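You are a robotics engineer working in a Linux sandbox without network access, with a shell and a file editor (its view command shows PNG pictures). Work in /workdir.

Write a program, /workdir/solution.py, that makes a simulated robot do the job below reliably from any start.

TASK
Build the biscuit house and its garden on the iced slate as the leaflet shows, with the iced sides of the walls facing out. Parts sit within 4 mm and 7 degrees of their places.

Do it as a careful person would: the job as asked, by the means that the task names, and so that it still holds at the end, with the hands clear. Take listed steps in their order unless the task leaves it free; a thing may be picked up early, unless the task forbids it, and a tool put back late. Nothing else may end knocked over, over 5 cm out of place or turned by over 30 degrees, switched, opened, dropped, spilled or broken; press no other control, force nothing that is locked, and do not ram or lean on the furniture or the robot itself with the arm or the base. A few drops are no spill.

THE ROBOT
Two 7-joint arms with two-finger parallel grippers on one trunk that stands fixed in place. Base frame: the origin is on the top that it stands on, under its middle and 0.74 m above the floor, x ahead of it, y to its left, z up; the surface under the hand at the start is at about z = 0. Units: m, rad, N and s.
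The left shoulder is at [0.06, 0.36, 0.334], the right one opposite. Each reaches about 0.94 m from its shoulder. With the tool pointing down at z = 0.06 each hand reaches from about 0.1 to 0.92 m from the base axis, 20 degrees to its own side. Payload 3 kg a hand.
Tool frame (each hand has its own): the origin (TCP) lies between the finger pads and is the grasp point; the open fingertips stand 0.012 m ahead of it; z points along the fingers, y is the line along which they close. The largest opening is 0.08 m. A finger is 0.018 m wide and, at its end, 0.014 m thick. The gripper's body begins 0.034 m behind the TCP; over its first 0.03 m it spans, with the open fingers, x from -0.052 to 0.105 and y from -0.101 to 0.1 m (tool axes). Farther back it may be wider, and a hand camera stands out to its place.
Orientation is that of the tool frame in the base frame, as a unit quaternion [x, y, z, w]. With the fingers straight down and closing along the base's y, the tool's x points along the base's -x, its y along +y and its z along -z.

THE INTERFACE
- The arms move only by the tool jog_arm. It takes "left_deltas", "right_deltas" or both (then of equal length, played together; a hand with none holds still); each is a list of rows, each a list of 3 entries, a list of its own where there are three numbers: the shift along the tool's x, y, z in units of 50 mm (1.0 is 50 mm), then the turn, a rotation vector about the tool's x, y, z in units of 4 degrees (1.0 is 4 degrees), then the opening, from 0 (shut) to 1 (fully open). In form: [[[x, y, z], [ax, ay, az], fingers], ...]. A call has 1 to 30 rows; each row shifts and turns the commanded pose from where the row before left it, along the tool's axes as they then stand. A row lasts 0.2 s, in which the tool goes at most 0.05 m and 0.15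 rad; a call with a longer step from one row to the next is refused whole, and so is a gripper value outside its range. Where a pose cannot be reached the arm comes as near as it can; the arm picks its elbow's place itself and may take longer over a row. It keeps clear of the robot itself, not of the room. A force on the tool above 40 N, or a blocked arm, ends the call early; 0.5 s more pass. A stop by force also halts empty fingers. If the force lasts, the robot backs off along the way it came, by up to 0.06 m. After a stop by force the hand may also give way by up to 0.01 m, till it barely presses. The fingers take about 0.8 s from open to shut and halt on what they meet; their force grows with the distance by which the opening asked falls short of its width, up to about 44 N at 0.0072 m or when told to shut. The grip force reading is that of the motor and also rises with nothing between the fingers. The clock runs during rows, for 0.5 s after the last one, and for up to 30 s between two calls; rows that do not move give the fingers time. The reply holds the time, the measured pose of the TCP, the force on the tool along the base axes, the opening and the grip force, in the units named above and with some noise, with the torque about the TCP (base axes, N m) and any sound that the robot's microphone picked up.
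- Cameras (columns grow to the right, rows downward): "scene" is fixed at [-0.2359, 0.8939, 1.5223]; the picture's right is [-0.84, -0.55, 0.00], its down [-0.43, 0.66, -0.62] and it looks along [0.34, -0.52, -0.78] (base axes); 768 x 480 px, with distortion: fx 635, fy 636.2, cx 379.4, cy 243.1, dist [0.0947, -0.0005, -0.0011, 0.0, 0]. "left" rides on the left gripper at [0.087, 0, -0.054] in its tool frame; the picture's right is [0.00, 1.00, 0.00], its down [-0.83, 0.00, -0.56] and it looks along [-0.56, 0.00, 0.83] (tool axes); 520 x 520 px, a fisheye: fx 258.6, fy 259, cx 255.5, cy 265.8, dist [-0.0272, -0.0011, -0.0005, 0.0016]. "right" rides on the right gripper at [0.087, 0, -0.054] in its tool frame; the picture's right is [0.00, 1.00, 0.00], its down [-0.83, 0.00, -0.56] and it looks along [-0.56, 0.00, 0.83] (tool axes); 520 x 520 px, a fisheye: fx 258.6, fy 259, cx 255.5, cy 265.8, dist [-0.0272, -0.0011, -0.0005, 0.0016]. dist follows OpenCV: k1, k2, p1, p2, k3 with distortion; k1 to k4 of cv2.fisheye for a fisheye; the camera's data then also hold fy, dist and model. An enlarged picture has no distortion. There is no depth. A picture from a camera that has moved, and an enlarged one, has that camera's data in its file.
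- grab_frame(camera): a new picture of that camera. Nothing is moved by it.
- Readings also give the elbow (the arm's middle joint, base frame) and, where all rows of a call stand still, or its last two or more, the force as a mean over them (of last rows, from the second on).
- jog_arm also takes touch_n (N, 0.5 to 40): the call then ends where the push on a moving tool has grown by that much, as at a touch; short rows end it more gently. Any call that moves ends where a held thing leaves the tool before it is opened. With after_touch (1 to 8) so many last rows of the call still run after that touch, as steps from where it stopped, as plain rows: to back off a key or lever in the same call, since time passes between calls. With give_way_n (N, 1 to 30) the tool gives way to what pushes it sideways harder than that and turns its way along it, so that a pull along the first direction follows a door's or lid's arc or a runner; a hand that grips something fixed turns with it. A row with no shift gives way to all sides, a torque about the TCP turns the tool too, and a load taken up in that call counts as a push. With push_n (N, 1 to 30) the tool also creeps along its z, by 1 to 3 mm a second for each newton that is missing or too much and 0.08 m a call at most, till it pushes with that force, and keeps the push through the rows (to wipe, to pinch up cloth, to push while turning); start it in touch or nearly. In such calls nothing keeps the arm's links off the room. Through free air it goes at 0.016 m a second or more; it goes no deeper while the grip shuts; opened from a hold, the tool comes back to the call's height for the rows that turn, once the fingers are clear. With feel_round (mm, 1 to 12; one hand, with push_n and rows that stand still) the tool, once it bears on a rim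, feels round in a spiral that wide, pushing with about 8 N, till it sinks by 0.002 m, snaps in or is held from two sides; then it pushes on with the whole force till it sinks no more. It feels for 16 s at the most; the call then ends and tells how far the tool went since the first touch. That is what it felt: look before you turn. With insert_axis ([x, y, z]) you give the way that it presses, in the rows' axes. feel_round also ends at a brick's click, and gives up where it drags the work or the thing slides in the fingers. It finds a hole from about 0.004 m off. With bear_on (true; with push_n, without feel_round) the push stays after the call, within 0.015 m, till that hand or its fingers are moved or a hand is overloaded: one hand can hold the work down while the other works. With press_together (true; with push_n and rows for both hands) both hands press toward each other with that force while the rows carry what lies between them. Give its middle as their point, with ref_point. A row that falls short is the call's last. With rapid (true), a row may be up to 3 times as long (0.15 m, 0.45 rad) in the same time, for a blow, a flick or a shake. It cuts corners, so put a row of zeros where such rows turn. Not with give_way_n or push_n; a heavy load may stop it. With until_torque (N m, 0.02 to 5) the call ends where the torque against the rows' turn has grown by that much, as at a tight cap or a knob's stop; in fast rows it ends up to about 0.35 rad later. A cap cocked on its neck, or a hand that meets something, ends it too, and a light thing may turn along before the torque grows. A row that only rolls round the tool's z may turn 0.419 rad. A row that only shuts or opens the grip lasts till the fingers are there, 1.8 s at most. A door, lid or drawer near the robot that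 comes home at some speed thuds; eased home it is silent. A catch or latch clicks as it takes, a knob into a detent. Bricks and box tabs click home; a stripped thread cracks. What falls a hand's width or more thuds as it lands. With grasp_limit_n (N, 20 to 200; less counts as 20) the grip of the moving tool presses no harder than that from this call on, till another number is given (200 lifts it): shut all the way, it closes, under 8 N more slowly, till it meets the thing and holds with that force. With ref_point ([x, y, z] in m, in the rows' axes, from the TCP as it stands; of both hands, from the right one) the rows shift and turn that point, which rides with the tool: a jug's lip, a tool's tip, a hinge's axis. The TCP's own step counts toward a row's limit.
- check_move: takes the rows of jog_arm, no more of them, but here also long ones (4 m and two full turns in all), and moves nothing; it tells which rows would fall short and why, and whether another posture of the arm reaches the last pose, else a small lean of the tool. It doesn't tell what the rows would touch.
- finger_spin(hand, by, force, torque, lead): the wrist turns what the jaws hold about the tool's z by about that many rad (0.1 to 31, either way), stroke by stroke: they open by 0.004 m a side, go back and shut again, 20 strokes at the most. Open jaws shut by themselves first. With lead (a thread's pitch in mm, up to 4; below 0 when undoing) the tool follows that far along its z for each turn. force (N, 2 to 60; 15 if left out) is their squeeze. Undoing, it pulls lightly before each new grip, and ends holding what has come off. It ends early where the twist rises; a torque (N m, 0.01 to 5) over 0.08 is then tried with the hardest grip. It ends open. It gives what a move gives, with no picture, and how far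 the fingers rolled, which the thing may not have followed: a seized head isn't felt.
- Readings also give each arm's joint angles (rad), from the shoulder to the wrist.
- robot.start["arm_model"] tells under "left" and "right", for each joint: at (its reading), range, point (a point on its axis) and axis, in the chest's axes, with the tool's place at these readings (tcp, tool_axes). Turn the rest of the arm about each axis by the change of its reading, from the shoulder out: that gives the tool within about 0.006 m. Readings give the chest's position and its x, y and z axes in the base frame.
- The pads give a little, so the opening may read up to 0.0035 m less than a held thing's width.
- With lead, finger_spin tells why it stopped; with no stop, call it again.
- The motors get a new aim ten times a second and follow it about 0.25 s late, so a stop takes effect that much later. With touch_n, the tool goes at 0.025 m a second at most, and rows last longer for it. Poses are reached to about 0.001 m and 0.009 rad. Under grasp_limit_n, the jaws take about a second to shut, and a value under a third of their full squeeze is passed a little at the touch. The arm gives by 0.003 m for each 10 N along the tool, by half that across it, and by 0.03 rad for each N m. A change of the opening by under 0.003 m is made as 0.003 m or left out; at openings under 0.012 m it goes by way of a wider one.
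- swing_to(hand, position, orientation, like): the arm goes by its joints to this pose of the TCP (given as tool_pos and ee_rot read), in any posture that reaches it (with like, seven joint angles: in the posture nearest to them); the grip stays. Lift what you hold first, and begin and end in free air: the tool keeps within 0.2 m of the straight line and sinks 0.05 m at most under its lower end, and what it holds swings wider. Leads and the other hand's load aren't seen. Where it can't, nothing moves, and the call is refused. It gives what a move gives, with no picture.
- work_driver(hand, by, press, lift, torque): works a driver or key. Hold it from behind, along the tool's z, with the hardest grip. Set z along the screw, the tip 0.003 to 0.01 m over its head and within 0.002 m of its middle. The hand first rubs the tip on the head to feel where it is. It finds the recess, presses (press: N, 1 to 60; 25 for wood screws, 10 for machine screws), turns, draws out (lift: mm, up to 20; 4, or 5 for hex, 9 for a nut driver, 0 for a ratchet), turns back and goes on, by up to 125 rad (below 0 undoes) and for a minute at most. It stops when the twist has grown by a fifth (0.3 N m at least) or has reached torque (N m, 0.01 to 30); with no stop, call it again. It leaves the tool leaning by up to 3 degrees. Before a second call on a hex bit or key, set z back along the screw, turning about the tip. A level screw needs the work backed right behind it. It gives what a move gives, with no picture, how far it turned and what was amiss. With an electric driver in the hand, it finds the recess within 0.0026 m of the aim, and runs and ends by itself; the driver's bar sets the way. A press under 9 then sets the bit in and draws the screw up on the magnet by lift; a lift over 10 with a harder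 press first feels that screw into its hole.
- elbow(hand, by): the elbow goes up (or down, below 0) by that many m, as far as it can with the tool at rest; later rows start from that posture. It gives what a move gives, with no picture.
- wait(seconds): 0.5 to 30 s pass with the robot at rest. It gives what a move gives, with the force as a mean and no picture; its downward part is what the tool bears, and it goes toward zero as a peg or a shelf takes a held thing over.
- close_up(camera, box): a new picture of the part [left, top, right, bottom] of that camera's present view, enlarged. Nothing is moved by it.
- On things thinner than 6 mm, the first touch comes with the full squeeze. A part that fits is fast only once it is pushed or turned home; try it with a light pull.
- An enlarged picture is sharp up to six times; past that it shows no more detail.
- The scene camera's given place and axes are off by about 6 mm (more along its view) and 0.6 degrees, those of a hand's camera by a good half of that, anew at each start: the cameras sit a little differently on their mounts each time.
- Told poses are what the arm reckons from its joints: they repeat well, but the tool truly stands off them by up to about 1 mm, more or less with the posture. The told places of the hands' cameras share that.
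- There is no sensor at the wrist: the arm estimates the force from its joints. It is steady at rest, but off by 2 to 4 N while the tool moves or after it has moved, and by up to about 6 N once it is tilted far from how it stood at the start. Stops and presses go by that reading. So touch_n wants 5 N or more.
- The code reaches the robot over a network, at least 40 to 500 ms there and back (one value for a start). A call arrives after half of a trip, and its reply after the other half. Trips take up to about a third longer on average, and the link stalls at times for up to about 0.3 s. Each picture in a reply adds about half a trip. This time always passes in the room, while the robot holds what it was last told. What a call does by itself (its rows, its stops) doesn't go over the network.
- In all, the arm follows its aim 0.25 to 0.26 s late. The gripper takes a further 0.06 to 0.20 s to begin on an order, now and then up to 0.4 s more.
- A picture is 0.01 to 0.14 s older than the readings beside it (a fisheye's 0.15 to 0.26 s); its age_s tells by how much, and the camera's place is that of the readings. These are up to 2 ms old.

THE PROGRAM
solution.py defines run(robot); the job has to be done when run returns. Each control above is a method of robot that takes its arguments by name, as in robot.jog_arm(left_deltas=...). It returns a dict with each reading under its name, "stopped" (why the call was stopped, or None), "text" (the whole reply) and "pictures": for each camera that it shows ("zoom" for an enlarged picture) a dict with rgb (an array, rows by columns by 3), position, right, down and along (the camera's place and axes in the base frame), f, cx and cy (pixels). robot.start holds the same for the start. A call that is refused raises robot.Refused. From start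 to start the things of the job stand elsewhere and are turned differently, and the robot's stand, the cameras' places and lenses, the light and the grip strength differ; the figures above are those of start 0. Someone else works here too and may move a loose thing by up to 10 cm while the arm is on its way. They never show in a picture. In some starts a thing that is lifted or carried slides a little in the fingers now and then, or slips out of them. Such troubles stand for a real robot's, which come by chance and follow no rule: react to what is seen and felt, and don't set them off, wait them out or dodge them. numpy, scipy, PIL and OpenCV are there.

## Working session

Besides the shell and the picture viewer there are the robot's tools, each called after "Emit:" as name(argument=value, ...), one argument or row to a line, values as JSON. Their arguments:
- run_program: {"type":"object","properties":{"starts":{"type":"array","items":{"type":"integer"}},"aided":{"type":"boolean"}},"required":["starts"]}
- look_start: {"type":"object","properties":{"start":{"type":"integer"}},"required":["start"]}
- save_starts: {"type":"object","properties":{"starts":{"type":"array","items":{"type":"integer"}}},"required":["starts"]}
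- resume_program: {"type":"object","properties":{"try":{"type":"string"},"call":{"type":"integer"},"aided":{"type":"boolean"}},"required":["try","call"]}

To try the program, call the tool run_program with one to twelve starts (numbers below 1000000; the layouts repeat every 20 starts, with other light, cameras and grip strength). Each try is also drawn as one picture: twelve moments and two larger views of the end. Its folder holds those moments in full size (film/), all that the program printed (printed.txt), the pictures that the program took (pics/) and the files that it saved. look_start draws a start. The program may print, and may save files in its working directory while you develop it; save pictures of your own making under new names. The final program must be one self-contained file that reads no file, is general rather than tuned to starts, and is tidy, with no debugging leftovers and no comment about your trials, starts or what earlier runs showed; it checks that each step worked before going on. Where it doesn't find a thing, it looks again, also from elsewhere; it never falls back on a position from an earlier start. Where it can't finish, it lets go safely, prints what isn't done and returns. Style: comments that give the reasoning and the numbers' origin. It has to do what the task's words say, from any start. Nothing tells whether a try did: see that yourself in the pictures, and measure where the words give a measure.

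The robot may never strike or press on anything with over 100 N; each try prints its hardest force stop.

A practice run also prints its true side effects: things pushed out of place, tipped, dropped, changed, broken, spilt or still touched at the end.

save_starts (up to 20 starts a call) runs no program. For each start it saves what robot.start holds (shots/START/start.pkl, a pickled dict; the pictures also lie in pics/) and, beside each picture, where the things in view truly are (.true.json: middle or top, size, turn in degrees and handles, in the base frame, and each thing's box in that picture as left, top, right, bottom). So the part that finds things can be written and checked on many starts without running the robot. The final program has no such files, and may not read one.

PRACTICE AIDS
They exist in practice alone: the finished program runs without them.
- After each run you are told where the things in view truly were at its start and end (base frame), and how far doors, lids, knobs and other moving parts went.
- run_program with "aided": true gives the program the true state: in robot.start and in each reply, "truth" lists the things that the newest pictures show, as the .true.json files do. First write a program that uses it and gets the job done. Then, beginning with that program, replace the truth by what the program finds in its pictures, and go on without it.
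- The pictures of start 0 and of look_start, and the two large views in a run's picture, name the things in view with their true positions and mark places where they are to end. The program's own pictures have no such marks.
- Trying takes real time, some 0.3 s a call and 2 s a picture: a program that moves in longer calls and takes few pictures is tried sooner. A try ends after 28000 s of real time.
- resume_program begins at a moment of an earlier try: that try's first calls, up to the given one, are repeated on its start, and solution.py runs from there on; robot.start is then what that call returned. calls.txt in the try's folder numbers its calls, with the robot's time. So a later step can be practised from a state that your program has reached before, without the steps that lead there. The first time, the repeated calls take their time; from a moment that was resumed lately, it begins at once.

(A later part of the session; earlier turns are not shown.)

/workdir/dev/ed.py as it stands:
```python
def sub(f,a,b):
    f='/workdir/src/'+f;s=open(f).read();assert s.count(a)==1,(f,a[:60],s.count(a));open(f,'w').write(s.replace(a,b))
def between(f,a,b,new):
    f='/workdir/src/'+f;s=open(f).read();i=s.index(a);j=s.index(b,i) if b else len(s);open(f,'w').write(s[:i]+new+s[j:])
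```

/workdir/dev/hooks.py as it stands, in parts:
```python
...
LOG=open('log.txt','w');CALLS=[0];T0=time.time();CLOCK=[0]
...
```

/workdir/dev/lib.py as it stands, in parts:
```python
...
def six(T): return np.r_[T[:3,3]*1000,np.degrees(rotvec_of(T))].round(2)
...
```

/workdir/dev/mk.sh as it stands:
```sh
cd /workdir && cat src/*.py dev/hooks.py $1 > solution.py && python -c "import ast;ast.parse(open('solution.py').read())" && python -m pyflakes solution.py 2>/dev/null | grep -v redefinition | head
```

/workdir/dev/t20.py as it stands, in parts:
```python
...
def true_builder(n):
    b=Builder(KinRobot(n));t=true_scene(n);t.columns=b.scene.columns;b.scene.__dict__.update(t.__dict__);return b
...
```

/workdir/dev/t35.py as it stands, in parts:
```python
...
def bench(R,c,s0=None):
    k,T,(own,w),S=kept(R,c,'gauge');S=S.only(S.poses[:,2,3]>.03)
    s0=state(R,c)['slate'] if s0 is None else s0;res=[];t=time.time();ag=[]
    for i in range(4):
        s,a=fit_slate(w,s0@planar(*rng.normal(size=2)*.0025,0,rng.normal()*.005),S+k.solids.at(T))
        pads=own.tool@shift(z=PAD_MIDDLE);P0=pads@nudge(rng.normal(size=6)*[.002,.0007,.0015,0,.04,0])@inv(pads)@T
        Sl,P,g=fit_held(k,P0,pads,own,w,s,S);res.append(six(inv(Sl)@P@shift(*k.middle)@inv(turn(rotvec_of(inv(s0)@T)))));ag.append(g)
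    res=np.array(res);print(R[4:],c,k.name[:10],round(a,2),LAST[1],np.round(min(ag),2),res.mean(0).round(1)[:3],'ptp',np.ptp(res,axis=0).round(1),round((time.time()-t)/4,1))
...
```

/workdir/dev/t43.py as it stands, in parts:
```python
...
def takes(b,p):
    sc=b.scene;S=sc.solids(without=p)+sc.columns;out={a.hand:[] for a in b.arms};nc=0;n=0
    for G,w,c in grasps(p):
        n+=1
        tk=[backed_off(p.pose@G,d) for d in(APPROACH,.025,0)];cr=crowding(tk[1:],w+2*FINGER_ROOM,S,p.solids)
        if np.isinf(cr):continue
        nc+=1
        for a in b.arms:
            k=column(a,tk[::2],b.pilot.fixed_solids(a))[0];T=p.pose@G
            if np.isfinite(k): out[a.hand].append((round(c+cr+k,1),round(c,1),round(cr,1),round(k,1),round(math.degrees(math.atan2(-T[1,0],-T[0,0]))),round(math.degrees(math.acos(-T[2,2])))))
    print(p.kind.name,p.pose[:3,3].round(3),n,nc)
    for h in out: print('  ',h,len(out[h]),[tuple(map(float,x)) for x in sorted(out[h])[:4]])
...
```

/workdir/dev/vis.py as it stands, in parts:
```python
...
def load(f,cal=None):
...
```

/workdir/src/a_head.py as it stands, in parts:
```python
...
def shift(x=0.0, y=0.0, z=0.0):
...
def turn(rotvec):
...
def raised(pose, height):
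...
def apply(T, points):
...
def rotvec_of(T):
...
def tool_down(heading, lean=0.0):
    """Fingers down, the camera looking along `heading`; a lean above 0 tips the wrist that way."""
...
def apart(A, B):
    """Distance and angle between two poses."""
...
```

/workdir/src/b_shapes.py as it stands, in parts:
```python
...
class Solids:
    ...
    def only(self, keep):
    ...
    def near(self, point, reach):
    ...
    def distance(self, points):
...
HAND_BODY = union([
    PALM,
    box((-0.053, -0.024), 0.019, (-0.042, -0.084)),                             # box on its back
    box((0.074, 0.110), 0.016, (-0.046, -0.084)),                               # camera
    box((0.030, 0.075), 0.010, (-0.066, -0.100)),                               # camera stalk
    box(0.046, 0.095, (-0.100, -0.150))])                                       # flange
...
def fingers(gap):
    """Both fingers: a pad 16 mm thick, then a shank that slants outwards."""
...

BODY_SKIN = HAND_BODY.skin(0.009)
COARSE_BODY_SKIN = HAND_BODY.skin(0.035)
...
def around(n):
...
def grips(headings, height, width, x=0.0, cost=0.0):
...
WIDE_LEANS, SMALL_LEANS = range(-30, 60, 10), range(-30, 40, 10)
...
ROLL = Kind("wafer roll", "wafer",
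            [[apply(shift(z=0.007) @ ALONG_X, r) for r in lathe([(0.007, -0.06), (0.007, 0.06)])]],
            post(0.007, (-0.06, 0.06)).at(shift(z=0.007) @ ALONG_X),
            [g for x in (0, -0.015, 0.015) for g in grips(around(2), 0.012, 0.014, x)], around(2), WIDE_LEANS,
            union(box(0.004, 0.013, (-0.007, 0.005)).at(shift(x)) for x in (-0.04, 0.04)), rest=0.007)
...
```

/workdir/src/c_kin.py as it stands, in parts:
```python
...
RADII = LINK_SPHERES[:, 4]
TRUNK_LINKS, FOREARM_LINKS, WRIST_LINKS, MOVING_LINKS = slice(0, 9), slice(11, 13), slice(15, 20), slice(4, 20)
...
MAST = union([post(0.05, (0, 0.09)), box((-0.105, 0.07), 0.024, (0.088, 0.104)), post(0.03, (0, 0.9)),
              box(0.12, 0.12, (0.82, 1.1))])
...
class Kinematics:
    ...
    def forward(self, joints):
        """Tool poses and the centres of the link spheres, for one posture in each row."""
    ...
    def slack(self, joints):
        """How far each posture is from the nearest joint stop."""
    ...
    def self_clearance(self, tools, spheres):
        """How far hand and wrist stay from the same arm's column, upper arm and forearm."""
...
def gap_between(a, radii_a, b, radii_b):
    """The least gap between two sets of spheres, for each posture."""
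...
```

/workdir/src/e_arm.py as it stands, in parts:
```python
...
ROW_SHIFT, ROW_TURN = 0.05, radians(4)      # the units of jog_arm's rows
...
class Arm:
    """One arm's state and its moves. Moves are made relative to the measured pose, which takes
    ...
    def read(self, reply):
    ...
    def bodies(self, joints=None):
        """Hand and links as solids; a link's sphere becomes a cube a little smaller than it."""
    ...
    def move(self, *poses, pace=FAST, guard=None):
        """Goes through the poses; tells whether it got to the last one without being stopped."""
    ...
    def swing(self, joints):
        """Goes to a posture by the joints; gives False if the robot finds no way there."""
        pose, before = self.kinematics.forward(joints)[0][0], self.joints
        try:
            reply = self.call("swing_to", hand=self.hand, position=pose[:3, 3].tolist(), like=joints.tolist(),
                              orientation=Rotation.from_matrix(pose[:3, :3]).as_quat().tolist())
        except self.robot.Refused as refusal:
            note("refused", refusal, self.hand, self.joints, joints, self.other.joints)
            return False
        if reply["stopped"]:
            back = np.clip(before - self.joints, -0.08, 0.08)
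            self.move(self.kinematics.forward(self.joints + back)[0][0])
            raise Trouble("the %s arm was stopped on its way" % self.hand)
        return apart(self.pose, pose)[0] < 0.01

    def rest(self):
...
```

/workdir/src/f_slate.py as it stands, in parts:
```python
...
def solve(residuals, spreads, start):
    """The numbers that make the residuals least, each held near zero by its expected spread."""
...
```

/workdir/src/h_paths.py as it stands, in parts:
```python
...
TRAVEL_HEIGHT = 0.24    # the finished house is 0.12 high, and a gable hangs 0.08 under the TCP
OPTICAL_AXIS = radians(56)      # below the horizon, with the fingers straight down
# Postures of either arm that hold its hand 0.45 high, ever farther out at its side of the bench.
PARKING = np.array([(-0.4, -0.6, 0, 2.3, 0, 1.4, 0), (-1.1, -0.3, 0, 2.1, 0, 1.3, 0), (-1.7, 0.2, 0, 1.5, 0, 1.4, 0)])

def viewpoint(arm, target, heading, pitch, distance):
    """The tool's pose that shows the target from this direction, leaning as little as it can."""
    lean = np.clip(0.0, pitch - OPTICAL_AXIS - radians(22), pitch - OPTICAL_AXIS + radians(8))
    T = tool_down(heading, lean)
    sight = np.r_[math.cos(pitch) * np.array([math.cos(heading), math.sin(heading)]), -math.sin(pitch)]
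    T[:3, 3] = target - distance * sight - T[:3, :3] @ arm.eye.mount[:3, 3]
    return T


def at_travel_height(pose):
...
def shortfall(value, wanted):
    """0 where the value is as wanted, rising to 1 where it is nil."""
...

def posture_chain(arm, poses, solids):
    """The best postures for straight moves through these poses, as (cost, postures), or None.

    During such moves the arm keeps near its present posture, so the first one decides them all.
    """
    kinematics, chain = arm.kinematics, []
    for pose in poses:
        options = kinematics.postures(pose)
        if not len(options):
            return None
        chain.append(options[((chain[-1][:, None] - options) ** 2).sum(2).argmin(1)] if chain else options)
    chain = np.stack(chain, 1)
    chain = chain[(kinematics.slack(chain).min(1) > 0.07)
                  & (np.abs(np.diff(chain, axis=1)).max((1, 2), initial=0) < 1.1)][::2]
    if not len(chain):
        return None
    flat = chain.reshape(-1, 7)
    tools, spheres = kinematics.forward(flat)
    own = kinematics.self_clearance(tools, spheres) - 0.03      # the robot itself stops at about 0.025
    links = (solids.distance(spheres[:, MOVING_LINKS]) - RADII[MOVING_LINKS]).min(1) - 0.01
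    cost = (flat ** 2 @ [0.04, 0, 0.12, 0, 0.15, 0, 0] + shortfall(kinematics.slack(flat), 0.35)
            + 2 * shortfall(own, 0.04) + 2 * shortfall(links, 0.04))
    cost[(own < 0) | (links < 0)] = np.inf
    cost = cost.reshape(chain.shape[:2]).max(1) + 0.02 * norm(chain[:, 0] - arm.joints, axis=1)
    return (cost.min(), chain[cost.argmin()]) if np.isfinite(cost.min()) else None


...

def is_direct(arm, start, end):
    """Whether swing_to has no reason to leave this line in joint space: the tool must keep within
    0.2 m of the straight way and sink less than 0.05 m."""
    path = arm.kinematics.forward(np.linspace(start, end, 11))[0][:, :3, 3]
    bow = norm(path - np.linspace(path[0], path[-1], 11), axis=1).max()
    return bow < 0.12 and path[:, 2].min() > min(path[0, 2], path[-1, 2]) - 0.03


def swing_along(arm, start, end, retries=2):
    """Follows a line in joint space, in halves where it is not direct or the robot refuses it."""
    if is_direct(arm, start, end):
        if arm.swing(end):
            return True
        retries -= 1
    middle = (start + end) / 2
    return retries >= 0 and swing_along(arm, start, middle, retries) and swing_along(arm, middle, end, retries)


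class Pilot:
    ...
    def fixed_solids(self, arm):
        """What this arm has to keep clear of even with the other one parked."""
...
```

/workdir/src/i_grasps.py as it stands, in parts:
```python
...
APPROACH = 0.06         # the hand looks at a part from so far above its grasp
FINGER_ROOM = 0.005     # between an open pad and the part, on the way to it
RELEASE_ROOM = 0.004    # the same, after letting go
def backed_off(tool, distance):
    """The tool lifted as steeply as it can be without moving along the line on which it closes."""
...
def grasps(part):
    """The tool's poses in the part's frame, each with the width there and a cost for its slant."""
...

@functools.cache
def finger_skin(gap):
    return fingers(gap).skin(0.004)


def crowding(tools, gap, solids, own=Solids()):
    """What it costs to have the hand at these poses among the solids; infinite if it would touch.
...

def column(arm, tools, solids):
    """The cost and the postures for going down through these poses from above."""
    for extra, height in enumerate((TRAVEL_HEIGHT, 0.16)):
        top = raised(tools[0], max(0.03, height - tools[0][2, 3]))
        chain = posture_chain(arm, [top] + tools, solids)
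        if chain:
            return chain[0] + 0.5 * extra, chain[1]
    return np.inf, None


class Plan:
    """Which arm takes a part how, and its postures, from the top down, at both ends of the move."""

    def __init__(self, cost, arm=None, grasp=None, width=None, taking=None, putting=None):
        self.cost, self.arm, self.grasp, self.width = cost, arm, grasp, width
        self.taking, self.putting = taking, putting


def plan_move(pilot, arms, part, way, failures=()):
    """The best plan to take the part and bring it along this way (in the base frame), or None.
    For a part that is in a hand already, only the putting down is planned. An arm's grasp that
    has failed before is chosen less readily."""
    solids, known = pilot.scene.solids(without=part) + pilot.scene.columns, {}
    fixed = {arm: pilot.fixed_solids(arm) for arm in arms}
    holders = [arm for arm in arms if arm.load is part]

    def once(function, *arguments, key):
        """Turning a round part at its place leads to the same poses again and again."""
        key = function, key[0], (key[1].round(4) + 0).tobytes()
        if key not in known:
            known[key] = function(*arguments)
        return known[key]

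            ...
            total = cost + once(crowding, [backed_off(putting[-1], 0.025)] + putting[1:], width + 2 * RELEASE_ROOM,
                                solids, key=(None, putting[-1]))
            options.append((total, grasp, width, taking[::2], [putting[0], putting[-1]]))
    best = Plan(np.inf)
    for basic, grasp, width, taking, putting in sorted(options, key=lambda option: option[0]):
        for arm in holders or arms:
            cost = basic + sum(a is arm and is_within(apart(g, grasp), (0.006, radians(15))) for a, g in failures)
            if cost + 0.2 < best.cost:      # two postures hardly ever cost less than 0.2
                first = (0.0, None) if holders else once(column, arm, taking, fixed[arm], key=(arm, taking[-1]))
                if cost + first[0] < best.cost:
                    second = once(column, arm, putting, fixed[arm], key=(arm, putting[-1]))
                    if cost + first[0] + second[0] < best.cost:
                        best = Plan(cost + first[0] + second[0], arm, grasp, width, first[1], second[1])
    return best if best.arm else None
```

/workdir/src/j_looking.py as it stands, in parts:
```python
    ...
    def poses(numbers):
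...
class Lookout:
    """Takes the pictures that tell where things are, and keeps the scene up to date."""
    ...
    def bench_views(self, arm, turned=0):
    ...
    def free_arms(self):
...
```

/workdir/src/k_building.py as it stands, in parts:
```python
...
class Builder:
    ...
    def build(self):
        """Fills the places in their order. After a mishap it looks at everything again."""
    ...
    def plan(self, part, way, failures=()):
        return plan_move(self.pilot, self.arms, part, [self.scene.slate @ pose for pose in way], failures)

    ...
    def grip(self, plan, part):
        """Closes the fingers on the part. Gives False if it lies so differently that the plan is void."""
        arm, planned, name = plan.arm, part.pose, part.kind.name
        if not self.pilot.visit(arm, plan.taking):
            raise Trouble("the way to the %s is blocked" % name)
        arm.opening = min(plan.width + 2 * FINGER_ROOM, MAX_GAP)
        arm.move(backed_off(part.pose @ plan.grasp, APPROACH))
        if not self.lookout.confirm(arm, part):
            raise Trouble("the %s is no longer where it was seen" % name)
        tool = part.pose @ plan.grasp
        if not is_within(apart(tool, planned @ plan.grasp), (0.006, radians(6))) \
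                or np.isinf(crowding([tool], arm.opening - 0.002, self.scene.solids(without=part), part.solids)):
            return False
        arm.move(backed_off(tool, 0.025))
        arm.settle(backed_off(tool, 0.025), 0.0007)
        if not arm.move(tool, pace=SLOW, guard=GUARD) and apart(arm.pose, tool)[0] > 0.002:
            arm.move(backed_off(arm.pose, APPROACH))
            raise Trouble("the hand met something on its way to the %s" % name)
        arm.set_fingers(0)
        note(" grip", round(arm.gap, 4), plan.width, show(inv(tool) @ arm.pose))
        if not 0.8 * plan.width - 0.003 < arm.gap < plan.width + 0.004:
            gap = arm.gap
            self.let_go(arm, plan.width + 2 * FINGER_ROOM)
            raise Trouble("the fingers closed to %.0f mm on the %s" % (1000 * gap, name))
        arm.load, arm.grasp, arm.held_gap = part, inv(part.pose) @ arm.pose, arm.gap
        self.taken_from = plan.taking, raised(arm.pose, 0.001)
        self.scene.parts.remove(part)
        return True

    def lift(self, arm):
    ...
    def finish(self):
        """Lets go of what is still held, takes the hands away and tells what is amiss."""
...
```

```bash
cd /workdir && export OMP_NUM_THREADS=1 && python - <<'E'
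import sys;sys.path.insert(0,'dev')
from ed import *
between('h_paths.py',"# Postures of either arm","\n\n\ndef viewpoint",'''# Postures of either arm that hold its hand about 0.43 high, ever farther out at its side of the bench.
PARKING = np.array([(-0.5, -0.8, 0, 2.6, 0, 1.3, 0), (-1.1, -0.3, 0, 2.1, 0, 1.3, 0), (-1.7, 0.2, 0, 1.5, 0, 1.4, 0)])
ARM_ROOM = 0.03         # between the two arms; the robot itself stops them at about 0.015''')
between('h_paths.py',"def posture_chain","def is_direct",'''def posture_chain(arm, poses, solids, other):
    """The best postures for straight moves through these poses, as (cost, postures), or None.
    `other` are the other arm's bodies.

    During such moves the arm keeps near its present posture, so the first one decides them all.
    """
    kinematics, chain = arm.kinematics, []
    for pose in poses:
        options = kinematics.postures(pose)
        if not len(options):
            return None
        chain.append(options[((chain[-1][:, None] - options) ** 2).sum(2).argmin(1)] if chain else options)
    chain = np.stack(chain, 1)
    chain = chain[(kinematics.slack(chain).min(1) > 0.07)
                  & (np.abs(np.diff(chain, axis=1)).max((1, 2), initial=0) < 1.1)][::2]
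    if not len(chain):
        return None
    flat = chain.reshape(-1, 7)
    tools, spheres = kinematics.forward(flat)
    own = kinematics.self_clearance(tools, spheres) - 0.03      # the robot itself stops at about 0.025
    links = (solids.distance(spheres[:, MOVING_LINKS]) - RADII[MOVING_LINKS]).min(1) - 0.01
    room = clearance(arm, flat, other.near(poses[-1][:3, 3], 0.45), with_load=False) - ARM_ROOM
    cost = (flat ** 2 @ [0.04, 0, 0.12, 0, 0.15, 0, 0] + shortfall(kinematics.slack(flat), 0.35)
            + 2 * shortfall(np.array([own, links, room]), 0.04).sum(0))
    cost[(own < 0) | (links < 0) | (room < 0)] = np.inf
    cost = cost.reshape(chain.shape[:2]).max(1) + 0.02 * norm(chain[:, 0] - arm.joints, axis=1)
    return (cost.min(), chain[cost.argmin()]) if np.isfinite(cost.min()) else None


def clearance(arm, joints, solids, with_load=True):
    """How far hand, load and links stay from the solids, for each posture."""
    tools, spheres = arm.kinematics.forward(joints)
    skin = np.r_[COARSE_BODY_SKIN, finger_skin(round(arm.gap, 2), 0.05)]
    if arm.load and with_load:
        skin = np.r_[skin, apply(inv(arm.grasp), arm.load.kind.skin[::3])]
    points = skin @ np.swapaxes(tools[:, :3, :3], 1, 2) + tools[:, None, :3, 3]
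    return np.minimum(solids.distance(points).min(1),
                      (solids.distance(spheres[:, MOVING_LINKS]) - RADII[MOVING_LINKS]).min(1))


def route(arm, goal, solids):
    """Postures that lead to the goal on straight lines between the joint angles, or None.
    Random trees grow from both ends, mostly by way of the folded arm, until they meet; then the way
    is shortened. The hand stays low and keeps pointing down: high over its shoulder, the robot
    would choose quite another posture than the one asked for."""
    kinematics, chance, ends = arm.kinematics, np.random.default_rng(0), np.array([arm.joints, goal])

    def margins(line):
        tools, spheres = kinematics.forward(line)
        return np.c_[clearance(arm, line, solids), kinematics.self_clearance(tools, spheres),
                     tools[:, 2, 3], -tools[:, 2, 3], -tools[:, 2, 2]]

    least = np.minimum([0.03, 0.03, TRAVEL_HEIGHT - 0.05, -0.56, 0.5],
                       margins(ends).min(0) - [0.004, 0.004, 0.05, 0.03, 0.3])

    def advance(a, b):
        """The farthest that the arm gets from a towards b, less a margin where it is blocked."""
        line = np.linspace(a, b, int(norm(b - a) / 0.1) + 3)
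        blocked = (margins(line) < least).any(1)
        return line[max(0, blocked.argmax() - 2)] if blocked.any() else b

    def grow(tree, aim):
        branch = min(tree, key=lambda way: norm(way[-1] - aim))
        tree.append(branch + [advance(branch[-1], aim)])
        return tree[-1]

    trees = [[arm.joints]], [[goal]]
    for i in range(200):
        aim = ends[0] + chance.uniform(size=7) * (ends[1] - ends[0])
        aim[1:6] += chance.uniform() * (PARKING[0] - aim)[1:6]
        aim += min(0.2 + i / 100, 0.8) * chance.normal(size=7) * [1, 0.5, 0.7, 0.5, 0.5, 0.5, 1]
        first = grow(trees[i % 2], np.clip(aim, kinematics.low + 0.2, kinematics.high - 0.2)) if i else trees[0][0]
        second = grow(trees[1 - i % 2], first[-1])
        if second[-1] is first[-1]:
            way, short = (first + second[-2::-1])[::(-1) ** i], []
            while len(way) > 1:
                way = way[next((k for k in range(len(way) - 1, 1, -1) if advance(way[0], way[k]) is way[k]), 1):]
                short.append(way[0])
            return short
    return None


''')
between('h_paths.py',"def swing_along",None,'''def swing_along(arm, end, retries=2):
    """Follows a line in joint space, in halves where it is not direct or the robot refuses it.
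    Gives up where the arm lands in another posture, from which the line may not be free."""
    start = arm.joints
    if is_direct(arm, start, end):
        if arm.swing(end):
            return np.abs(arm.joints - end).max() < 0.25
        retries -= 1
    return retries >= 0 and swing_along(arm, (start + end) / 2, retries) and swing_along(arm, end, retries)


class Pilot:
    """Brings the arms from one place to another, clear of the scene and of each other."""

    def __init__(self, scene):
        self.scene = scene

    def go(self, arm, goal):
        self.rise(arm)
        other = arm.other.bodies()
        for _ in range(3 if clearance(arm, goal, other)[0] > 0.7 * ARM_ROOM else 0):
            before, postures = arm.joints, route(arm, goal, self.scene.solids() + MAST + other)
            if postures and all(swing_along(arm, end) for end in postures):
                return True
            if np.allclose(arm.joints, before, atol=0.02):
                break
        note("no route", arm.hand)
        return False

    def rise(self, arm):
        if arm.pose[2, 3] < TRAVEL_HEIGHT - 0.04:
            arm.move(at_travel_height(arm.pose))

    def make_room(self, arm, postures, wanted):
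        """Parks the other arm as far out as it takes to leave this much room round these postures."""
        other = arm.other
        rooms = [clearance(arm, postures, other.bodies(q)).min(initial=wanted) for q in [other.joints, *PARKING]]
        for room, parking in sorted(zip(rooms[1:], PARKING), key=lambda option: -option[0]):
            if room < rooms[0] + 0.005 or self.go(other, parking):
                return

    def visit(self, arm, postures):
        """Goes to the first posture, with room made for all of them. Where the way there is blocked,
        more room is made, and at last the arm starts anew from its own side."""
        self.rise(arm)
        self.make_room(arm, np.r_[postures, np.linspace(arm.joints, postures[0], 8)[2:]], 0.07)
        if self.go(arm, postures[0]):
            return True
        self.go(arm, PARKING[0])
        self.make_room(arm, np.r_[postures, np.linspace(arm.joints, postures[0], 8)[2:]], 0.15)
        return self.go(arm, postures[0])

    def go_to_one_of(self, arm, choices, keep_clear=None):
        """Goes to the best of these (cost, pose) pairs. The other arm makes room, unless the
        room that it needs is given."""
        solids, options = self.scene.solids() + MAST, []
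        for cost, pose in sorted(choices, key=lambda choice: choice[0]):
            if len(options) > 1 and options[0][0] < cost + 0.1:
                break
            other = keep_clear or arm.other.bodies(PARKING[-1])
            chain = posture_chain(arm, [pose], solids, other)
            if chain and clearance(arm, chain[1], solids + other)[0] > 0.04:
                options = sorted(options + [(cost + chain[0], chain[1])], key=lambda option: option[0])
        return any(self.go(arm, postures[0]) if keep_clear else self.visit(arm, postures)
                   for _, postures in options[:4])
''')
sub('e_arm.py',"        return apart(self.pose, pose)[0] < 0.01\n","        return True\n")
sub('i_grasps.py','''@functools.cache
def finger_skin(gap):
    return fingers(gap).skin(0.004)


''','')
sub('b_shapes.py','''BODY_SKIN = HAND_BODY.skin(0.009)''','''@functools.cache
def finger_skin(gap, spacing=0.004):
    return fingers(gap).skin(spacing)


BODY_SKIN = HAND_BODY.skin(0.009)''')
between('i_grasps.py','def column','class Plan','''def column(arm, tools, solids):
    """The cost and the postures for going down through these poses from above. On the other arm's
    side of the bench it costs more, since that arm has to make way."""
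    across = max(0.0, -arm.side * tools[-1][1, 3] - 0.1)
    for extra, height in enumerate((TRAVEL_HEIGHT, 0.16)):
        top = raised(tools[0], max(0.03, height - tools[0][2, 3]))
        chain = posture_chain(arm, [top] + tools, solids, arm.other.bodies(PARKING[-1]))
        if chain:
            return chain[0] + 0.5 * extra + across, chain[1]
    return np.inf, None


''')
s=open('src/i_grasps.py').read()
s=s.replace('''    fixed = {arm: pilot.fixed_solids(arm) for arm in arms}
''','''    fixed = scene.solids() + MAST
''').replace('fixed[arm]','fixed').replace('def plan_move(pilot,','def plan_move(scene,').replace('pilot.scene','scene')
open('src/i_grasps.py','w').write(s)
sub('k_building.py','plan_move(self.pilot,','plan_move(self.scene,')
E
sed -i 's/b.pilot.fixed_solids(a)/b.scene.solids()+MAST/' dev/t20.py dev/t43.py
cat > dev/dry.py <<'E'
"""Kinematic dry run with perfect vision."""
__name__='x';exec(open('/workdir/dev/t20.py').read())
STAT={};VERB=os.environ.get('V')
def note(*w):
    if w[0] in('no route','TROUBLE','STAGE','DRAG','HANDOVER') or VERB: STAT['log'].append(' '.join(map(str,w)))
    if w[0]=='PLAN' and (w[3]>2.5): STAT['log'].append('%s %s %.1f'%w[1:4])
    if w[0]=='TROUBLE':
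        STAT['tr']+=1
        if STAT['tr']>2: raise KeyboardInterrupt
def show(T): return '['+' '.join('%.0f'%v for v in six(T))+']'
def keep(*a):pass
def dcall(self,control,**a):
    b=STAT['b']
    if control=='swing_to':
        q=np.array(a['like']);STAT['sw']+=1;STAT['len']+=np.abs(q-self.joints).max()
        STAT['zmax']=max(STAT['zmax'],self.kinematics.forward(q)[0][0,2,3]);self.joints=q
        self.pose=self.kinematics.forward(q)[0][0]
    if control=='jog_arm':
        for r in a[self.hand+'_deltas']:
            T=self.pose@shift(*np.array(r[0])*ROW_SHIFT)@turn(np.array(r[1])*ROW_TURN)
            if norm(r[0])+norm(r[1])>0:
                o=self.kinematics.postures(T,500);i=((o-self.joints)**2).sum(1).argmin() if len(o) else None
                if i is None or np.abs(o[i]-self.joints).max()>.5: STAT['log'].append('!jog unreachable '+self.hand+show(T));break
                self.joints=o[i]
            self.pose=T
        c=clearance(self,self.joints,self.other.bodies())[0];own=self.kinematics.self_clearance(*self.kinematics.forward(self.joints))[0]
        if (c<.015 or own<.025) and not STAT.get('ho'):STAT['log'].append('!near %s %.3f own %.3f'%(self.hand,c,own))
        self.gap=self.opening if self.opening>0 else STAT['w']-.001
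    return {'stopped':None,'text':''}
Arm.call=dcall
Arm.snap=lambda *a:None
_grip=Builder.grip
def grip(self,plan,*a,**k): STAT['w']=plan.width;return _grip(self,plan,*a,**k)
Builder.grip=grip
Lookout.confirm=lambda *a:True
def gauge(self,arm,is_known=True):
    if not is_known and not self.is_watched: STAT['log'].append('unwatched '+arm.load.kind.name)
    arm.load.pose=arm.pose@inv(arm.grasp)
Lookout.gauge=gauge
Lookout.inspect=Lookout.remeasure=lambda *a:True
Builder.stick_offset=lambda *a:np.eye(4)
def slate_views(self):
    n=sum(self.aim(arm,apply(self.scene.slate,.04*Z),h*arm.side,52,.33) for arm,h in itertools.product(self.free_arms(),(-130,-40,30)[:4-len(self.free_arms())]))
    if n<3:STAT['log'].append('slate views %d'%n)
Lookout.slate_views=slate_views
def survey(self,places,views=None):
    n=sum(len(self.bench_views(a)) for a in self.free_arms())
    if n<14:STAT['log'].append('bench views %d'%n)
Lookout.survey=survey
def dry(n,b=None):
    b=b or true_builder(n);STAT.update(b=b,log=[],sw=0,len=0,zmax=0,tr=0);t0=time.time()
    try: b.lookout.survey([]);b.build();b.finish()
    except KeyboardInterrupt:pass
    print(n,'done',sum(p.part is not None for p in b.places),'swings',STAT['sw'],'len %.0f zmax %.2f cpu %.0f |'%(STAT['len'],STAT['zmax'],time.time()-t0),('\n' if VERB else '; ').join(STAT['log'])[:9000 if VERB else 700],flush=True)
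if not os.environ.get('LIB'):
    _p=print
    def print(*a,**k):
        if not str(a[0]).startswith(('Looking','Not done')):_p(*a,**k)
    for n in map(int,sys.argv[1:]): dry(n)
E
(python dev/dry.py 2 3 4 > /tmp/a.txt 2>&1 &  python dev/dry.py 10 13 16 > /tmp/b.txt 2>&1; wait); cat /tmp/a.txt /tmp/b.txt
```

```text
2 done 7 swings 94 len 123 zmax 0.55 cpu 43 | !jog unreachable left[460 301 139 -116 -116 -21]; !jog unreachable left[460 301 139 -116 -116 -21]; !jog unreachable left[460 301 139 -116 -116 -21]; !jog unreachable left[254 -54 176 175 44 -0]; TROUBLE the way down to the slate is blocked; !jog unreachable left[254 -54 176 175 44 -0]; TROUBLE the way down to the slate is blocked; !jog unreachable right[233 -25 212 68 -146 48]; wafer roll left 4.2; !jog unreachable right[460 -445 132 -90 156 0]; !jog unreachable right[241 49 166 152 97 -0]; TROUBLE the way down to the slate is blocked
3 done 6 swings 86 len 123 zmax 0.51 cpu 35 | !jog unreachable left[321 88 110 129 125 -0]; !jog unreachable left[321 88 109 129 125 -0]; TROUBLE no grasp suits the wafer roll; TROUBLE no grasp suits the wafer roll; TROUBLE no grasp suits the wafer roll
4 done 6 swings 91 len 127 zmax 0.48 cpu 52 | !jog unreachable right[214 -31 240 -78 136 18]; !jog unreachable right[421 -261 120 -64 -153 -8]; !jog unreachable right[421 -261 120 -64 -153 -8]; !jog unreachable right[421 -261 120 -64 -153 -8]; no route left; no route left; no route left; unwatched roof; TROUBLE no grasp suits the wafer roll; TROUBLE no grasp suits the wafer roll; TROUBLE no grasp suits the wafer roll
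10 done 2 swings 66 len 86 zmax 0.51 cpu 27 | !jog unreachable left[460 403 139 116 116 -21]; !jog unreachable left[460 403 139 116 116 -21]; !jog unreachable left[460 403 139 116 116 -21]; !jog unreachable right[219 53 161 -174 34 15]; TROUBLE the way down to the slate is blocked; !jog unreachable right[219 53 161 -174 34 15]; TROUBLE the way down to the slate is blocked; !jog unreachable right[263 89 218 128 -126 0]; TROUBLE the way down to the slate is blocked
13 done 6 swings 101 len 138 zmax 0.54 cpu 46 | !jog unreachable left[460 403 139 116 116 -21]; !jog unreachable left[460 403 139 116 116 -21]; !jog unreachable left[460 403 139 116 116 -21]; no route left; TROUBLE no grasp suits the wafer roll; TROUBLE no grasp suits the wafer roll; TROUBLE no grasp suits the wafer roll
16 done 6 swings 101 len 136 zmax 0.55 cpu 58 | !jog unreachable left[460 404 154 110 -110 30]; TROUBLE no grasp suits the wafer roll; TROUBLE no grasp suits the wafer roll; TROUBLE no grasp suits the wafer roll
```

```bash
cd /workdir && export OMP_NUM_THREADS=1 && cat > dev/t48.py <<'E'
__name__='x';exec(open('/workdir/dev/t20.py').read())
for n in (3,2):
  b=true_builder(n);sc=b.scene
  for pl in b.places:
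    p=[p for p in sc.parts if p.kind is pl.kind and not p.place][0]
    if pl.kind is ROLL:break
    p.pose=sc.slate@pl.pose;p.place=pl
  S=sc.solids(without=p)+sc.columns;F=sc.solids()+MAST;print(n,p.pose[:3,3])
  for G,w,c in grasps(p):
    tk=[backed_off(p.pose@G,d) for d in(APPROACH,.025,0)];cr=crowding(tk[1:],w+2*FINGER_ROOM,S,p.solids);T=p.pose@G
    k=[round(float(column(a,tk[::2],F)[0]),1) for a in b.arms]
    pu=[[sc.slate@x@turn(s*Z)@G for x in pl.way] for s in (0,pi)]
    if min(k)<99:print('x %.3f cam %.0f wrist dx %.2f'%(T[0,3],np.sign(T[0,0]),-T[0,2]),'crowd %.1f'%cr,k,'put crowd',[round(float(crowding([backed_off(u[-1],.025)]+u[1:],w+2*RELEASE_ROOM,S)),1) for u in pu],[[round(float(column(a,[u[0],u[-1]],F)[0]),1) for a in b.arms] for u in pu])
E
python dev/t48.py
```

```text
3 [0.256 0.394 0.017]
x 0.257 cam -1 wrist dx 0.03 crowd inf [2.1, inf] put crowd [0.4, 0.4] [[0.0, 0.1], [1.2, 0.4]]
2 [0.259 0.295 0.017]
x 0.259 cam 1 wrist dx -0.00 crowd inf [2.2, inf] put crowd [1.7, 1.7] [[0.1, 0.1], [2.6, inf]]
x 0.259 cam 1 wrist dx -0.00 crowd 1.4 [1.4, inf] put crowd [0.3, 0.3] [[0.1, 0.1], [1.9, inf]]
x 0.259 cam 1 wrist dx -0.00 crowd inf [1.2, inf] put crowd [0.4, 0.4] [[0.1, 0.4], [inf, inf]]
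x 0.259 cam 1 wrist dx -0.00 crowd inf [2.6, inf] put crowd [3.0, 3.0] [[0.1, 0.1], [1.9, inf]]
```

```bash
cd /workdir && export OMP_NUM_THREADS=1 && python - <<'E'
import sys;sys.path.insert(0,'dev')
from ed import *
sub('b_shapes.py','''            [g for x in (0, -0.015, 0.015) for g in grips(around(2), 0.012, 0.014, x)], around(2), WIDE_LEANS,''','''            [g for x in (0, -0.022, 0.022, -0.055, 0.055) for g in grips(around(2), 0.012, 0.014, x)],
            around(2), WIDE_LEANS,''')
s=open('dev/dry.py').read()
i=s.index("                o=self.kinematics.postures(T,500)");j=s.index("            self.pose=T\n")
s=s[:i]+'''                q=self.joints
                for _ in range(5):
                    F=self.kinematics.forward(np.r_[[q],q+1e-5*np.eye(7)])[0];e=lambda A,B:np.r_[B[:3,3]-A[:3,3],.2*rotvec_of(B@inv(A))]
                    J=np.array([e(F[0],f) for f in F[1:]]).T/1e-5;er=e(F[0],T)
                    if norm(er)<1e-4:break
                    q=np.clip(q+J.T@np.linalg.solve(J@J.T+1e-5*np.eye(6),er),self.kinematics.low,self.kinematics.high)
                if norm(er)>.002: STAT['log'].append('!jog unreachable '+self.hand+show(T));break
                self.joints=q
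'''+s[j:]
open('dev/dry.py','w').write(s)
E
sed -i "s/print('x %.3f cam %.0f wrist dx %.2f'%(T\[0,3\],np.sign(T\[0,0\]),-T\[0,2\])/print('y %.3f cam %.0f wrist dy %.2f'%(T[1,3],np.sign(T[1,0]),-T[1,2])/; s/if min(k)<99:/if min(k)<99 and cr<99:/" dev/t48.py; python dev/t48.py
```

```text
3 [0.256 0.394 0.017]
y 0.451 cam -1 wrist dy 0.64 crowd 0.0 [0.7, inf] put crowd [0.3, 0.3] [[0.0, 0.1], [0.8, 0.5]]
y 0.452 cam -1 wrist dy 0.77 crowd 0.0 [0.3, inf] put crowd [0.3, 0.3] [[0.0, 0.1], [1.2, 0.7]]
2 [0.259 0.295 0.017]
y 0.271 cam 1 wrist dy -0.64 crowd 2.5 [0.9, inf] put crowd [0.3, 0.3] [[0.1, 0.1], [2.5, inf]]
y 0.238 cam -1 wrist dy -0.50 crowd 1.2 [1.5, 0.9] put crowd [0.3, 0.3] [[0.1, 0.1], [inf, inf]]
y 0.239 cam -1 wrist dy -0.34 crowd 0.6 [inf, 1.4] put crowd [0.3, 0.3] [[0.1, 0.3], [inf, 3.9]]
y 0.239 cam -1 wrist dy -0.17 crowd 1.0 [inf, 2.2] put crowd [0.3, 0.3] [[0.2, 0.2], [1.5, inf]]
y 0.241 cam -1 wrist dy 0.17 crowd 0.2 [3.0, inf] put crowd [0.3, 0.3] [[0.1, 0.3], [0.1, 0.6]]
y 0.241 cam 1 wrist dy 0.17 crowd 0.2 [3.0, inf] put crowd [0.3, 0.3] [[0.1, 0.3], [0.1, 0.6]]
y 0.239 cam 1 wrist dy -0.17 crowd 1.2 [inf, 2.2] put crowd [0.3, 0.3] [[0.1, 0.1], [0.6, inf]]
```

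```bash
cd /workdir && export OMP_NUM_THREADS=1 && (timeout 570 python dev/dry.py 2 3 4 0 1 5 > /tmp/a.txt 2>&1 &  timeout 570 python dev/dry.py 10 13 16 6 9 12 > /tmp/b.txt 2>&1; wait); cat /tmp/a.txt /tmp/b.txt
```

```text
2 done 16 swings 126 len 158 zmax 0.55 cpu 102 | wafer roll right 3.4; tiny star right 4.9; !jog unreachable right[256 -533 213 106 135 -9]; !jog unreachable right[256 -533 213 106 135 -9]
3 done 16 swings 124 len 159 zmax 0.51 cpu 110 | tiny star right 2.6; no route left
4 done 16 swings 127 len 166 zmax 0.48 cpu 123 | !jog unreachable right[214 -31 240 -78 136 18]; no route left; no route left; no route left; unwatched roof; wafer roll left 2.5
0 done 16 swings 124 len 150 zmax 0.55 cpu 134 | wafer roll right 3.6; tiny star right 6.4; !jog unreachable right[211 -531 187 134 110 -12]; !jog unreachable right[211 -531 187 134 110 -12]
1 done 12 swings 105 len 148 zmax 0.48 cpu 74 | medium star right 5.8; !jog unreachable right[238 -527 213 123 121 -11]; !jog unreachable right[238 -527 213 123 121 -11]; TROUBLE no meringue tip was found; TROUBLE no meringue tip was found; TROUBLE no meringue tip was found
10 done 16 swings 152 len 182 zmax 0.53 cpu 117 | wafer roll left 2.9; tiny star right 5.3; fence right 4.7
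13 done 6 swings 100 len 137 zmax 0.54 cpu 44 | no route left; TROUBLE no grasp suits the wafer roll; TROUBLE no grasp suits the wafer roll; TROUBLE no grasp suits the wafer roll
16 done 16 swings 131 len 164 zmax 0.56 cpu 110 | 
6 done 6 swings 93 len 129 zmax 0.51 cpu 43 | TROUBLE no grasp suits the wafer roll; TROUBLE no grasp suits the wafer roll; TROUBLE no grasp suits the wafer roll
9 done 11 swings 125 len 171 zmax 0.54 cpu 86 | TROUBLE no grasp suits the tiny star; TROUBLE no grasp suits the tiny star; TROUBLE no grasp suits the tiny star
12 done 9 swings 118 len 183 zmax 0.55 cpu 61 | !jog unreachable left[354 -74 240 -125 129 0]; wafer roll right 3.6; medium star right 6.4; !near right 0.166 own 0.015; !jog unreachable right[260 -523 59 80 141 -14]; !near right 0.166 own 0.015; !jog unreachable right[260 -523 63 80 141 -14]; !near right 0.168 own 0.019; !jog unreachable right[260 -523 63 80 141 -14]; !near right 0.168 own 0.019; !jog unreachable right[260 -523 63 80 141 -14]; !near right 0.168 own 0.019; !jog unreachable right[260 -523 63 80 141 -14]; !near right 0.168 own 0.019; !jog unreachable right[260 -523 126 80 141 -14]; !near right 0.156 own 0.015; TROUBLE the hand met something on its way to the medium star; !near right 0.221 own 0.015; !jog unreachable right[26
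```

```bash
cd /workdir && export OMP_NUM_THREADS=1 && cat > dev/e9.py <<'E'
def run(robot):
    b=Builder(robot);L,R=b.arms
    def probe(arm,col,phi,head,z,r0):
        u=np.array([math.cos(phi),math.sin(phi),0]);c=np.r_[col.kinematics.shoulder[:2],0]
        A=shift(*(c+r0*u+z*Z))@tool_down(phi+head);B=shift(*(c+.10*u+z*Z))@tool_down(phi+head)
        rows=[];last=arm.pose
        for T in (A,B):
            s=inv(last)@T;last=T;rows.append([(s[:3,3]/.05).tolist(),(rotvec_of(s)/ROW_TURN).tolist(),1.0])
        r=robot.check_move(**{arm.hand+'_deltas':rows})
        print(arm.hand,col.hand,round(math.degrees(phi)),round(math.degrees(head)),z,arm.joints.round(2),r['text'][:260].replace('\n',' '),file=LOG,flush=True)
    def at(arm,col,phi,head,r0,z):
        u=np.array([math.cos(phi),math.sin(phi),0]);c=np.r_[col.kinematics.shoulder[:2],0]
        return b.pilot.go_to_one_of(arm,[(0,shift(*(c+r0*u+z*Z))@tool_down(phi+head))])
    b.scene.room=b.scene.room.only(slice(0,5))
    for phi in (-30,10):
        for head in (90,-90,0,180):
            if at(R,L,radians(phi),radians(head),.3,.24):
                b.pilot.go(L,PARKING[1])
                for z in (0.01,.03,.06,.12): probe(R,L,radians(phi),radians(head),z,.3)
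    b.pilot.go(R,PARKING[0])
    for phi in (10,):
        for head in (90,-90,0):
            u=np.array([math.cos(radians(phi)),math.sin(radians(phi)),0]);c=np.r_[L.kinematics.shoulder[:2],0]
            ch=posture_chain(L,[shift(*(c+r*u+z*Z))@tool_down(radians(phi+head)) for r,z in((.28,.24),(.28,.03),(.225,.03))],MAST,R.bodies())
            if ch and b.pilot.visit(L,ch[1]):
                for z in (0.01,.03,.06): probe(L,L,radians(phi),radians(head),z,.28)
E
sh dev/mk.sh dev/e9.py
```

```text
(no output)
```

Emit:
run_program(
  starts=[6],
)

```text
start 6: the program ran to its end; ended at 52 s after 32 calls; force stops 0; side effects: none; picture: runs/017_start6/film.png
truly, at the start (base frame, m): iced slate middle [0.333, 0.065, 0.014], turned -92.0 degrees; door gable middle [0.395, 0.402, 0.054], turned -90.0 degrees; biscuit wall middle [0.395, 0.273, 0.036], turned -90.0 degrees; biscuit roof middle [0.42, -0.165, 0.031], turned -90.0 degrees; biscuit fence middle [0.325, 0.438, 0.026], turned -90.0 degrees; round window gable middle [0.46, 0.402, 0.054], turned -90.0 degrees; biscuit wall middle [0.46, 0.273, 0.036], turned -90.0 degrees; biscuit roof middle [0.42, -0.26, 0.031], turned -90.0 degrees; biscuit fence middle [0.325, 0.358, 0.026], turned -90.0 degrees; wafer roll middle [0.259, 0.395, 0.024], turned 0.0 degrees; sugar snowman middle [0.32, 0.499, 0.024], turned -10.0 degrees; chocolate stick middle [0.46, -0.345, 0.046], turned -90.0 degrees; large star biscuit middle [0.284, -0.123, 0.016], turned 92.0 degrees; medium star biscuit middle [0.28, -0.293, 0.016], turned -90.0 degrees; small star biscuit middle [0.265, -0.231, 0.016], turned 146.0 degrees; tiny star biscuit middle [0.28, -0.35, 0.016], turned -90.0 degrees
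truly, at the end (base frame, m): iced slate middle [0.333, 0.065, 0.014], turned -92.0 degrees; door gable middle [0.395, 0.402, 0.054], turned -90.0 degrees; biscuit wall middle [0.395, 0.273, 0.036], turned -90.0 degrees; biscuit roof middle [0.42, -0.165, 0.031], turned -90.0 degrees; biscuit fence middle [0.325, 0.438, 0.026], turned -90.0 degrees; round window gable middle [0.46, 0.402, 0.054], turned -90.0 degrees; biscuit wall middle [0.46, 0.273, 0.036], turned -90.0 degrees; biscuit roof middle [0.42, -0.26, 0.031], turned -90.0 degrees; biscuit fence middle [0.325, 0.358, 0.026], turned -90.0 degrees; wafer roll middle [0.259, 0.395, 0.024], turned 0.0 degrees; sugar snowman middle [0.32, 0.499, 0.024], turned -10.0 degrees; chocolate stick middle [0.46, -0.345, 0.046], turned -90.0 degrees; large star biscuit middle [0.284, -0.123, 0.016], turned 92.0 degrees; medium star biscuit middle [0.28, -0.293, 0.016], turned -90.0 degrees; small star biscuit middle [0.265, -0.231, 0.016], turned 146.0 degrees; tiny star biscuit middle [0.28, -0.35, 0.016], turned -90.0 degrees
```

```bash
cd /workdir && grep -E "^(left|right)" runs/017_start6/log.txt | sed 's/  */ /g' | cut -c1-250
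```

```text
right left -30 90 0.01 [ 0.98 0.33 0.18 1.87 -0.08 0.94 0.14] right hand would fall short: row 2 (row 2: the arm would meet the robot's body; short by 0.11 m and 0.0 rad; no clear posture reaches the last pose from here)
right left -30 90 0.03 [ 0.98 0.33 0.18 1.87 -0.08 0.94 0.14] right hand would fall short: row 2 (row 2: the arm would meet the robot's body; short by 0.11 m and 0.0 rad; no clear posture reaches the last pose from here)
right left -30 90 0.06 [ 0.98 0.33 0.18 1.87 -0.08 0.94 0.14] right hand would fall short: row 2 (row 2: the arm would meet the robot's body; short by 0.109 m and 0.0 rad; no clear posture reaches the last pose from here)
right left -30 90 0.12 [ 0.98 0.33 0.18 1.87 -0.08 0.94 0.14] right hand would fall short: row 2 (row 2: the arm would meet the other arm; short by 0.095 m and 0.0 rad; no clear posture reaches the last pose from here)
right left -30 -90 0.01 [ 0.89 0.34 0.28 1.88 -0.11 0.94 -2.97] right hand would fall short: row 2 (row 2: the arm would meet the robot's body; short by 0.106 m and 0.0 rad; no clear posture reaches the last pose from here)
right left -30 -90 0.03 [ 0.89 0.34 0.28 1.88 -0.11 0.94 -2.97] right hand would fall short: row 2 (row 2: the arm would meet the robot's body; short by 0.106 m and 0.0 rad; no clear posture reaches the last pose from here)
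right left -30 -90 0.06 [ 0.89 0.34 0.28 1.88 -0.11 0.94 -2.97] right hand would fall short: row 2 (row 2: the arm would meet the robot's body; short by 0.106 m and 0.0 rad; no clear posture reaches the last pose from here)
right left -30 -90 0.12 [ 0.89 0.34 0.28 1.88 -0.11 0.94 -2.97] right hand would fall short: row 2 (row 2: the arm would meet the other arm; short by 0.096 m and 0.0 rad; no clear posture reaches the last pose from here)
right left -30 0 0.01 [ 1.03 0.33 0.12 1.88 -0.05 0.94 1.7 ] right hand would fall short: row 2 (row 2: the arm would meet the robot's body; short by 0.114 m and 0.0 rad; no clear posture reaches the last pose from here)
right left -30 0 0.03 [ 1.03 0.33 0.12 1.88 -0.05 0.94 1.7 ] right hand would fall short: row 2 (row 2: the arm would meet the robot's body; short by 0.114 m and 0.0 rad; no clear posture reaches the last pose from here)
right left -30 0 0.06 [ 1.03 0.33 0.12 1.88 -0.05 0.94 1.7 ] right hand would fall short: row 2 (row 2: the arm would meet the robot's body; short by 0.114 m and 0.0 rad; no clear posture reaches the last pose from here)
right left -30 0 0.12 [ 1.03 0.33 0.12 1.88 -0.05 0.94 1.7 ] right hand would fall short: row 2 (row 2: the arm would meet the other arm; short by 0.096 m and 0.0 rad; no clear posture reaches the last pose from here)
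right left -30 180 0.01 [ 0.93 0.34 0.23 1.87 -0.09 0.94 -1.41] right hand would fall short: row 2 (row 2: the arm would meet the other arm; short by 0.059 m and 0.0 rad; no clear posture reaches the last pose from here)
right left -30 180 0.03 [ 0.93 0.34 0.23 1.87 -0.09 0.94 -1.41] right hand would fall short: row 2 (row 2: the arm would meet the other arm; short by 0.074 m and 0.0 rad; no clear posture reaches the last pose from here)
right left -30 180 0.06 [ 0.93 0.34 0.23 1.87 -0.09 0.94 -1.41] right hand would fall short: row 2 (row 2: the arm would meet the other arm; short by 0.089 m and 0.0 rad; no clear posture reaches the last pose from here)
right left -30 180 0.12 [ 0.93 0.34 0.23 1.87 -0.09 0.94 -1.41] right hand would fall short: row 2 (row 2: the arm would meet the other arm; short by 0.096 m and 0.0 rad; no clear posture reaches the last pose from here)
```

```bash
cd /workdir && export OMP_NUM_THREADS=1 && cat > dev/t48.py <<'E'
__name__='x';exec(open('/workdir/dev/t20.py').read())
for n in map(int,sys.argv[1:]):
  b=true_builder(n);sc=b.scene
  for pl in b.places:
    p=[p for p in sc.parts if p.kind is pl.kind and not p.place][0]
    if pl.kind is ROLL:break
    p.pose=sc.slate@pl.pose;p.place=pl
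  S=sc.solids(without=p)+sc.columns;F=sc.solids()+MAST;print(n,p.pose[:3,3],'fixed z',F.near(p.pose[:3,3],.02).poses[:,:3,3].round(3).tolist())
  for G,w,c in grasps(p):
    tk=[backed_off(p.pose@G,d) for d in(APPROACH,.025,0)];cr=crowding(tk[1:],w+2*FINGER_ROOM,S,p.solids);T=p.pose@G
    if abs(T[1,3]-p.pose[1,3])<.04 or T[1,2]*(T[1,3]-p.pose[1,3])>1e-4:continue
    k=[round(float(column(a,tk[::2],F)[0]),1) for a in b.arms]
    sk=apply(T,COARSE_BODY_SKIN);t,s=b.arms[0].kinematics.forward(PARKING[0])
    print('y %.3f cam %.0f wrist dy %.2f'%(T[1,3],np.sign(T[1,0]),-T[1,2]),'crowd %.1f'%cr,'fing %.4f body %.4f'%(S.distance(apply(T,finger_skin(.024))).min(),S.distance(apply(T,BODY_SKIN)).min()),'col %.3f'%gap_between(sk[None],0,s[:,:4],RADII[:4])[0],k)
E
python dev/t48.py 6
```

```text
6 [0.259 0.395 0.017] fixed z [[0.0, 0.0, -0.05], [0.359, 0.35, 0.005], [0.259, 0.395, 0.024]]
y 0.338 cam -1 wrist dy -0.50 crowd 0.3 fing 0.0061 body 0.0102 col 0.017 [inf, inf]
y 0.339 cam -1 wrist dy -0.34 crowd 0.2 fing 0.0046 body 0.0126 col 0.016 [inf, inf]
y 0.339 cam -1 wrist dy -0.17 crowd 0.9 fing 0.0018 body 0.0120 col 0.015 [inf, inf]
y 0.340 cam -1 wrist dy -0.00 crowd 0.8 fing 0.0020 body 0.0120 col 0.014 [inf, inf]
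y 0.340 cam 1 wrist dy 0.00 crowd 0.8 fing 0.0020 body 0.0120 col 0.014 [inf, inf]
y 0.339 cam 1 wrist dy -0.17 crowd 0.9 fing 0.0018 body 0.0120 col 0.015 [inf, inf]
y 0.339 cam 1 wrist dy -0.34 crowd 0.2 fing 0.0046 body 0.0126 col 0.016 [inf, inf]
y 0.338 cam 1 wrist dy -0.50 crowd 0.1 fing 0.0061 body 0.0146 col 0.017 [inf, inf]
y 0.338 cam 1 wrist dy -0.64 crowd 0.0 fing 0.0068 body 0.0163 col 0.019 [inf, inf]
y 0.337 cam 1 wrist dy -0.77 crowd 0.2 fing 0.0069 body 0.0115 col 0.021 [inf, inf]
y 0.450 cam -1 wrist dy -0.00 crowd 0.6 fing 0.0020 body 0.0245 col 0.033 [inf, inf]
y 0.451 cam -1 wrist dy 0.17 crowd 0.7 fing 0.0018 body 0.0195 col 0.038 [inf, inf]
y 0.451 cam -1 wrist dy 0.34 crowd 0.2 fing 0.0046 body 0.0128 col 0.043 [inf, inf]
y 0.452 cam -1 wrist dy 0.50 crowd 0.8 fing 0.0061 body 0.0058 col 0.049 [inf, inf]
y 0.452 cam -1 wrist dy 0.64 crowd inf fing 0.0068 body 0.0006 col 0.054 [0.8, inf]
y 0.453 cam -1 wrist dy 0.77 crowd inf fing 0.0069 body -0.0031 col 0.059 [0.4, inf]
y 0.452 cam 1 wrist dy 0.50 crowd 0.8 fing 0.0061 body 0.0058 col 0.049 [inf, inf]
y 0.451 cam 1 wrist dy 0.34 crowd 0.2 fing 0.0046 body 0.0128 col 0.043 [inf, inf]
y 0.451 cam 1 wrist dy 0.17 crowd 0.7 fing 0.0018 body 0.0195 col 0.038 [inf, inf]
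y 0.450 cam 1 wrist dy 0.00 crowd 0.6 fing 0.0020 body 0.0245 col 0.033 [inf, inf]
```

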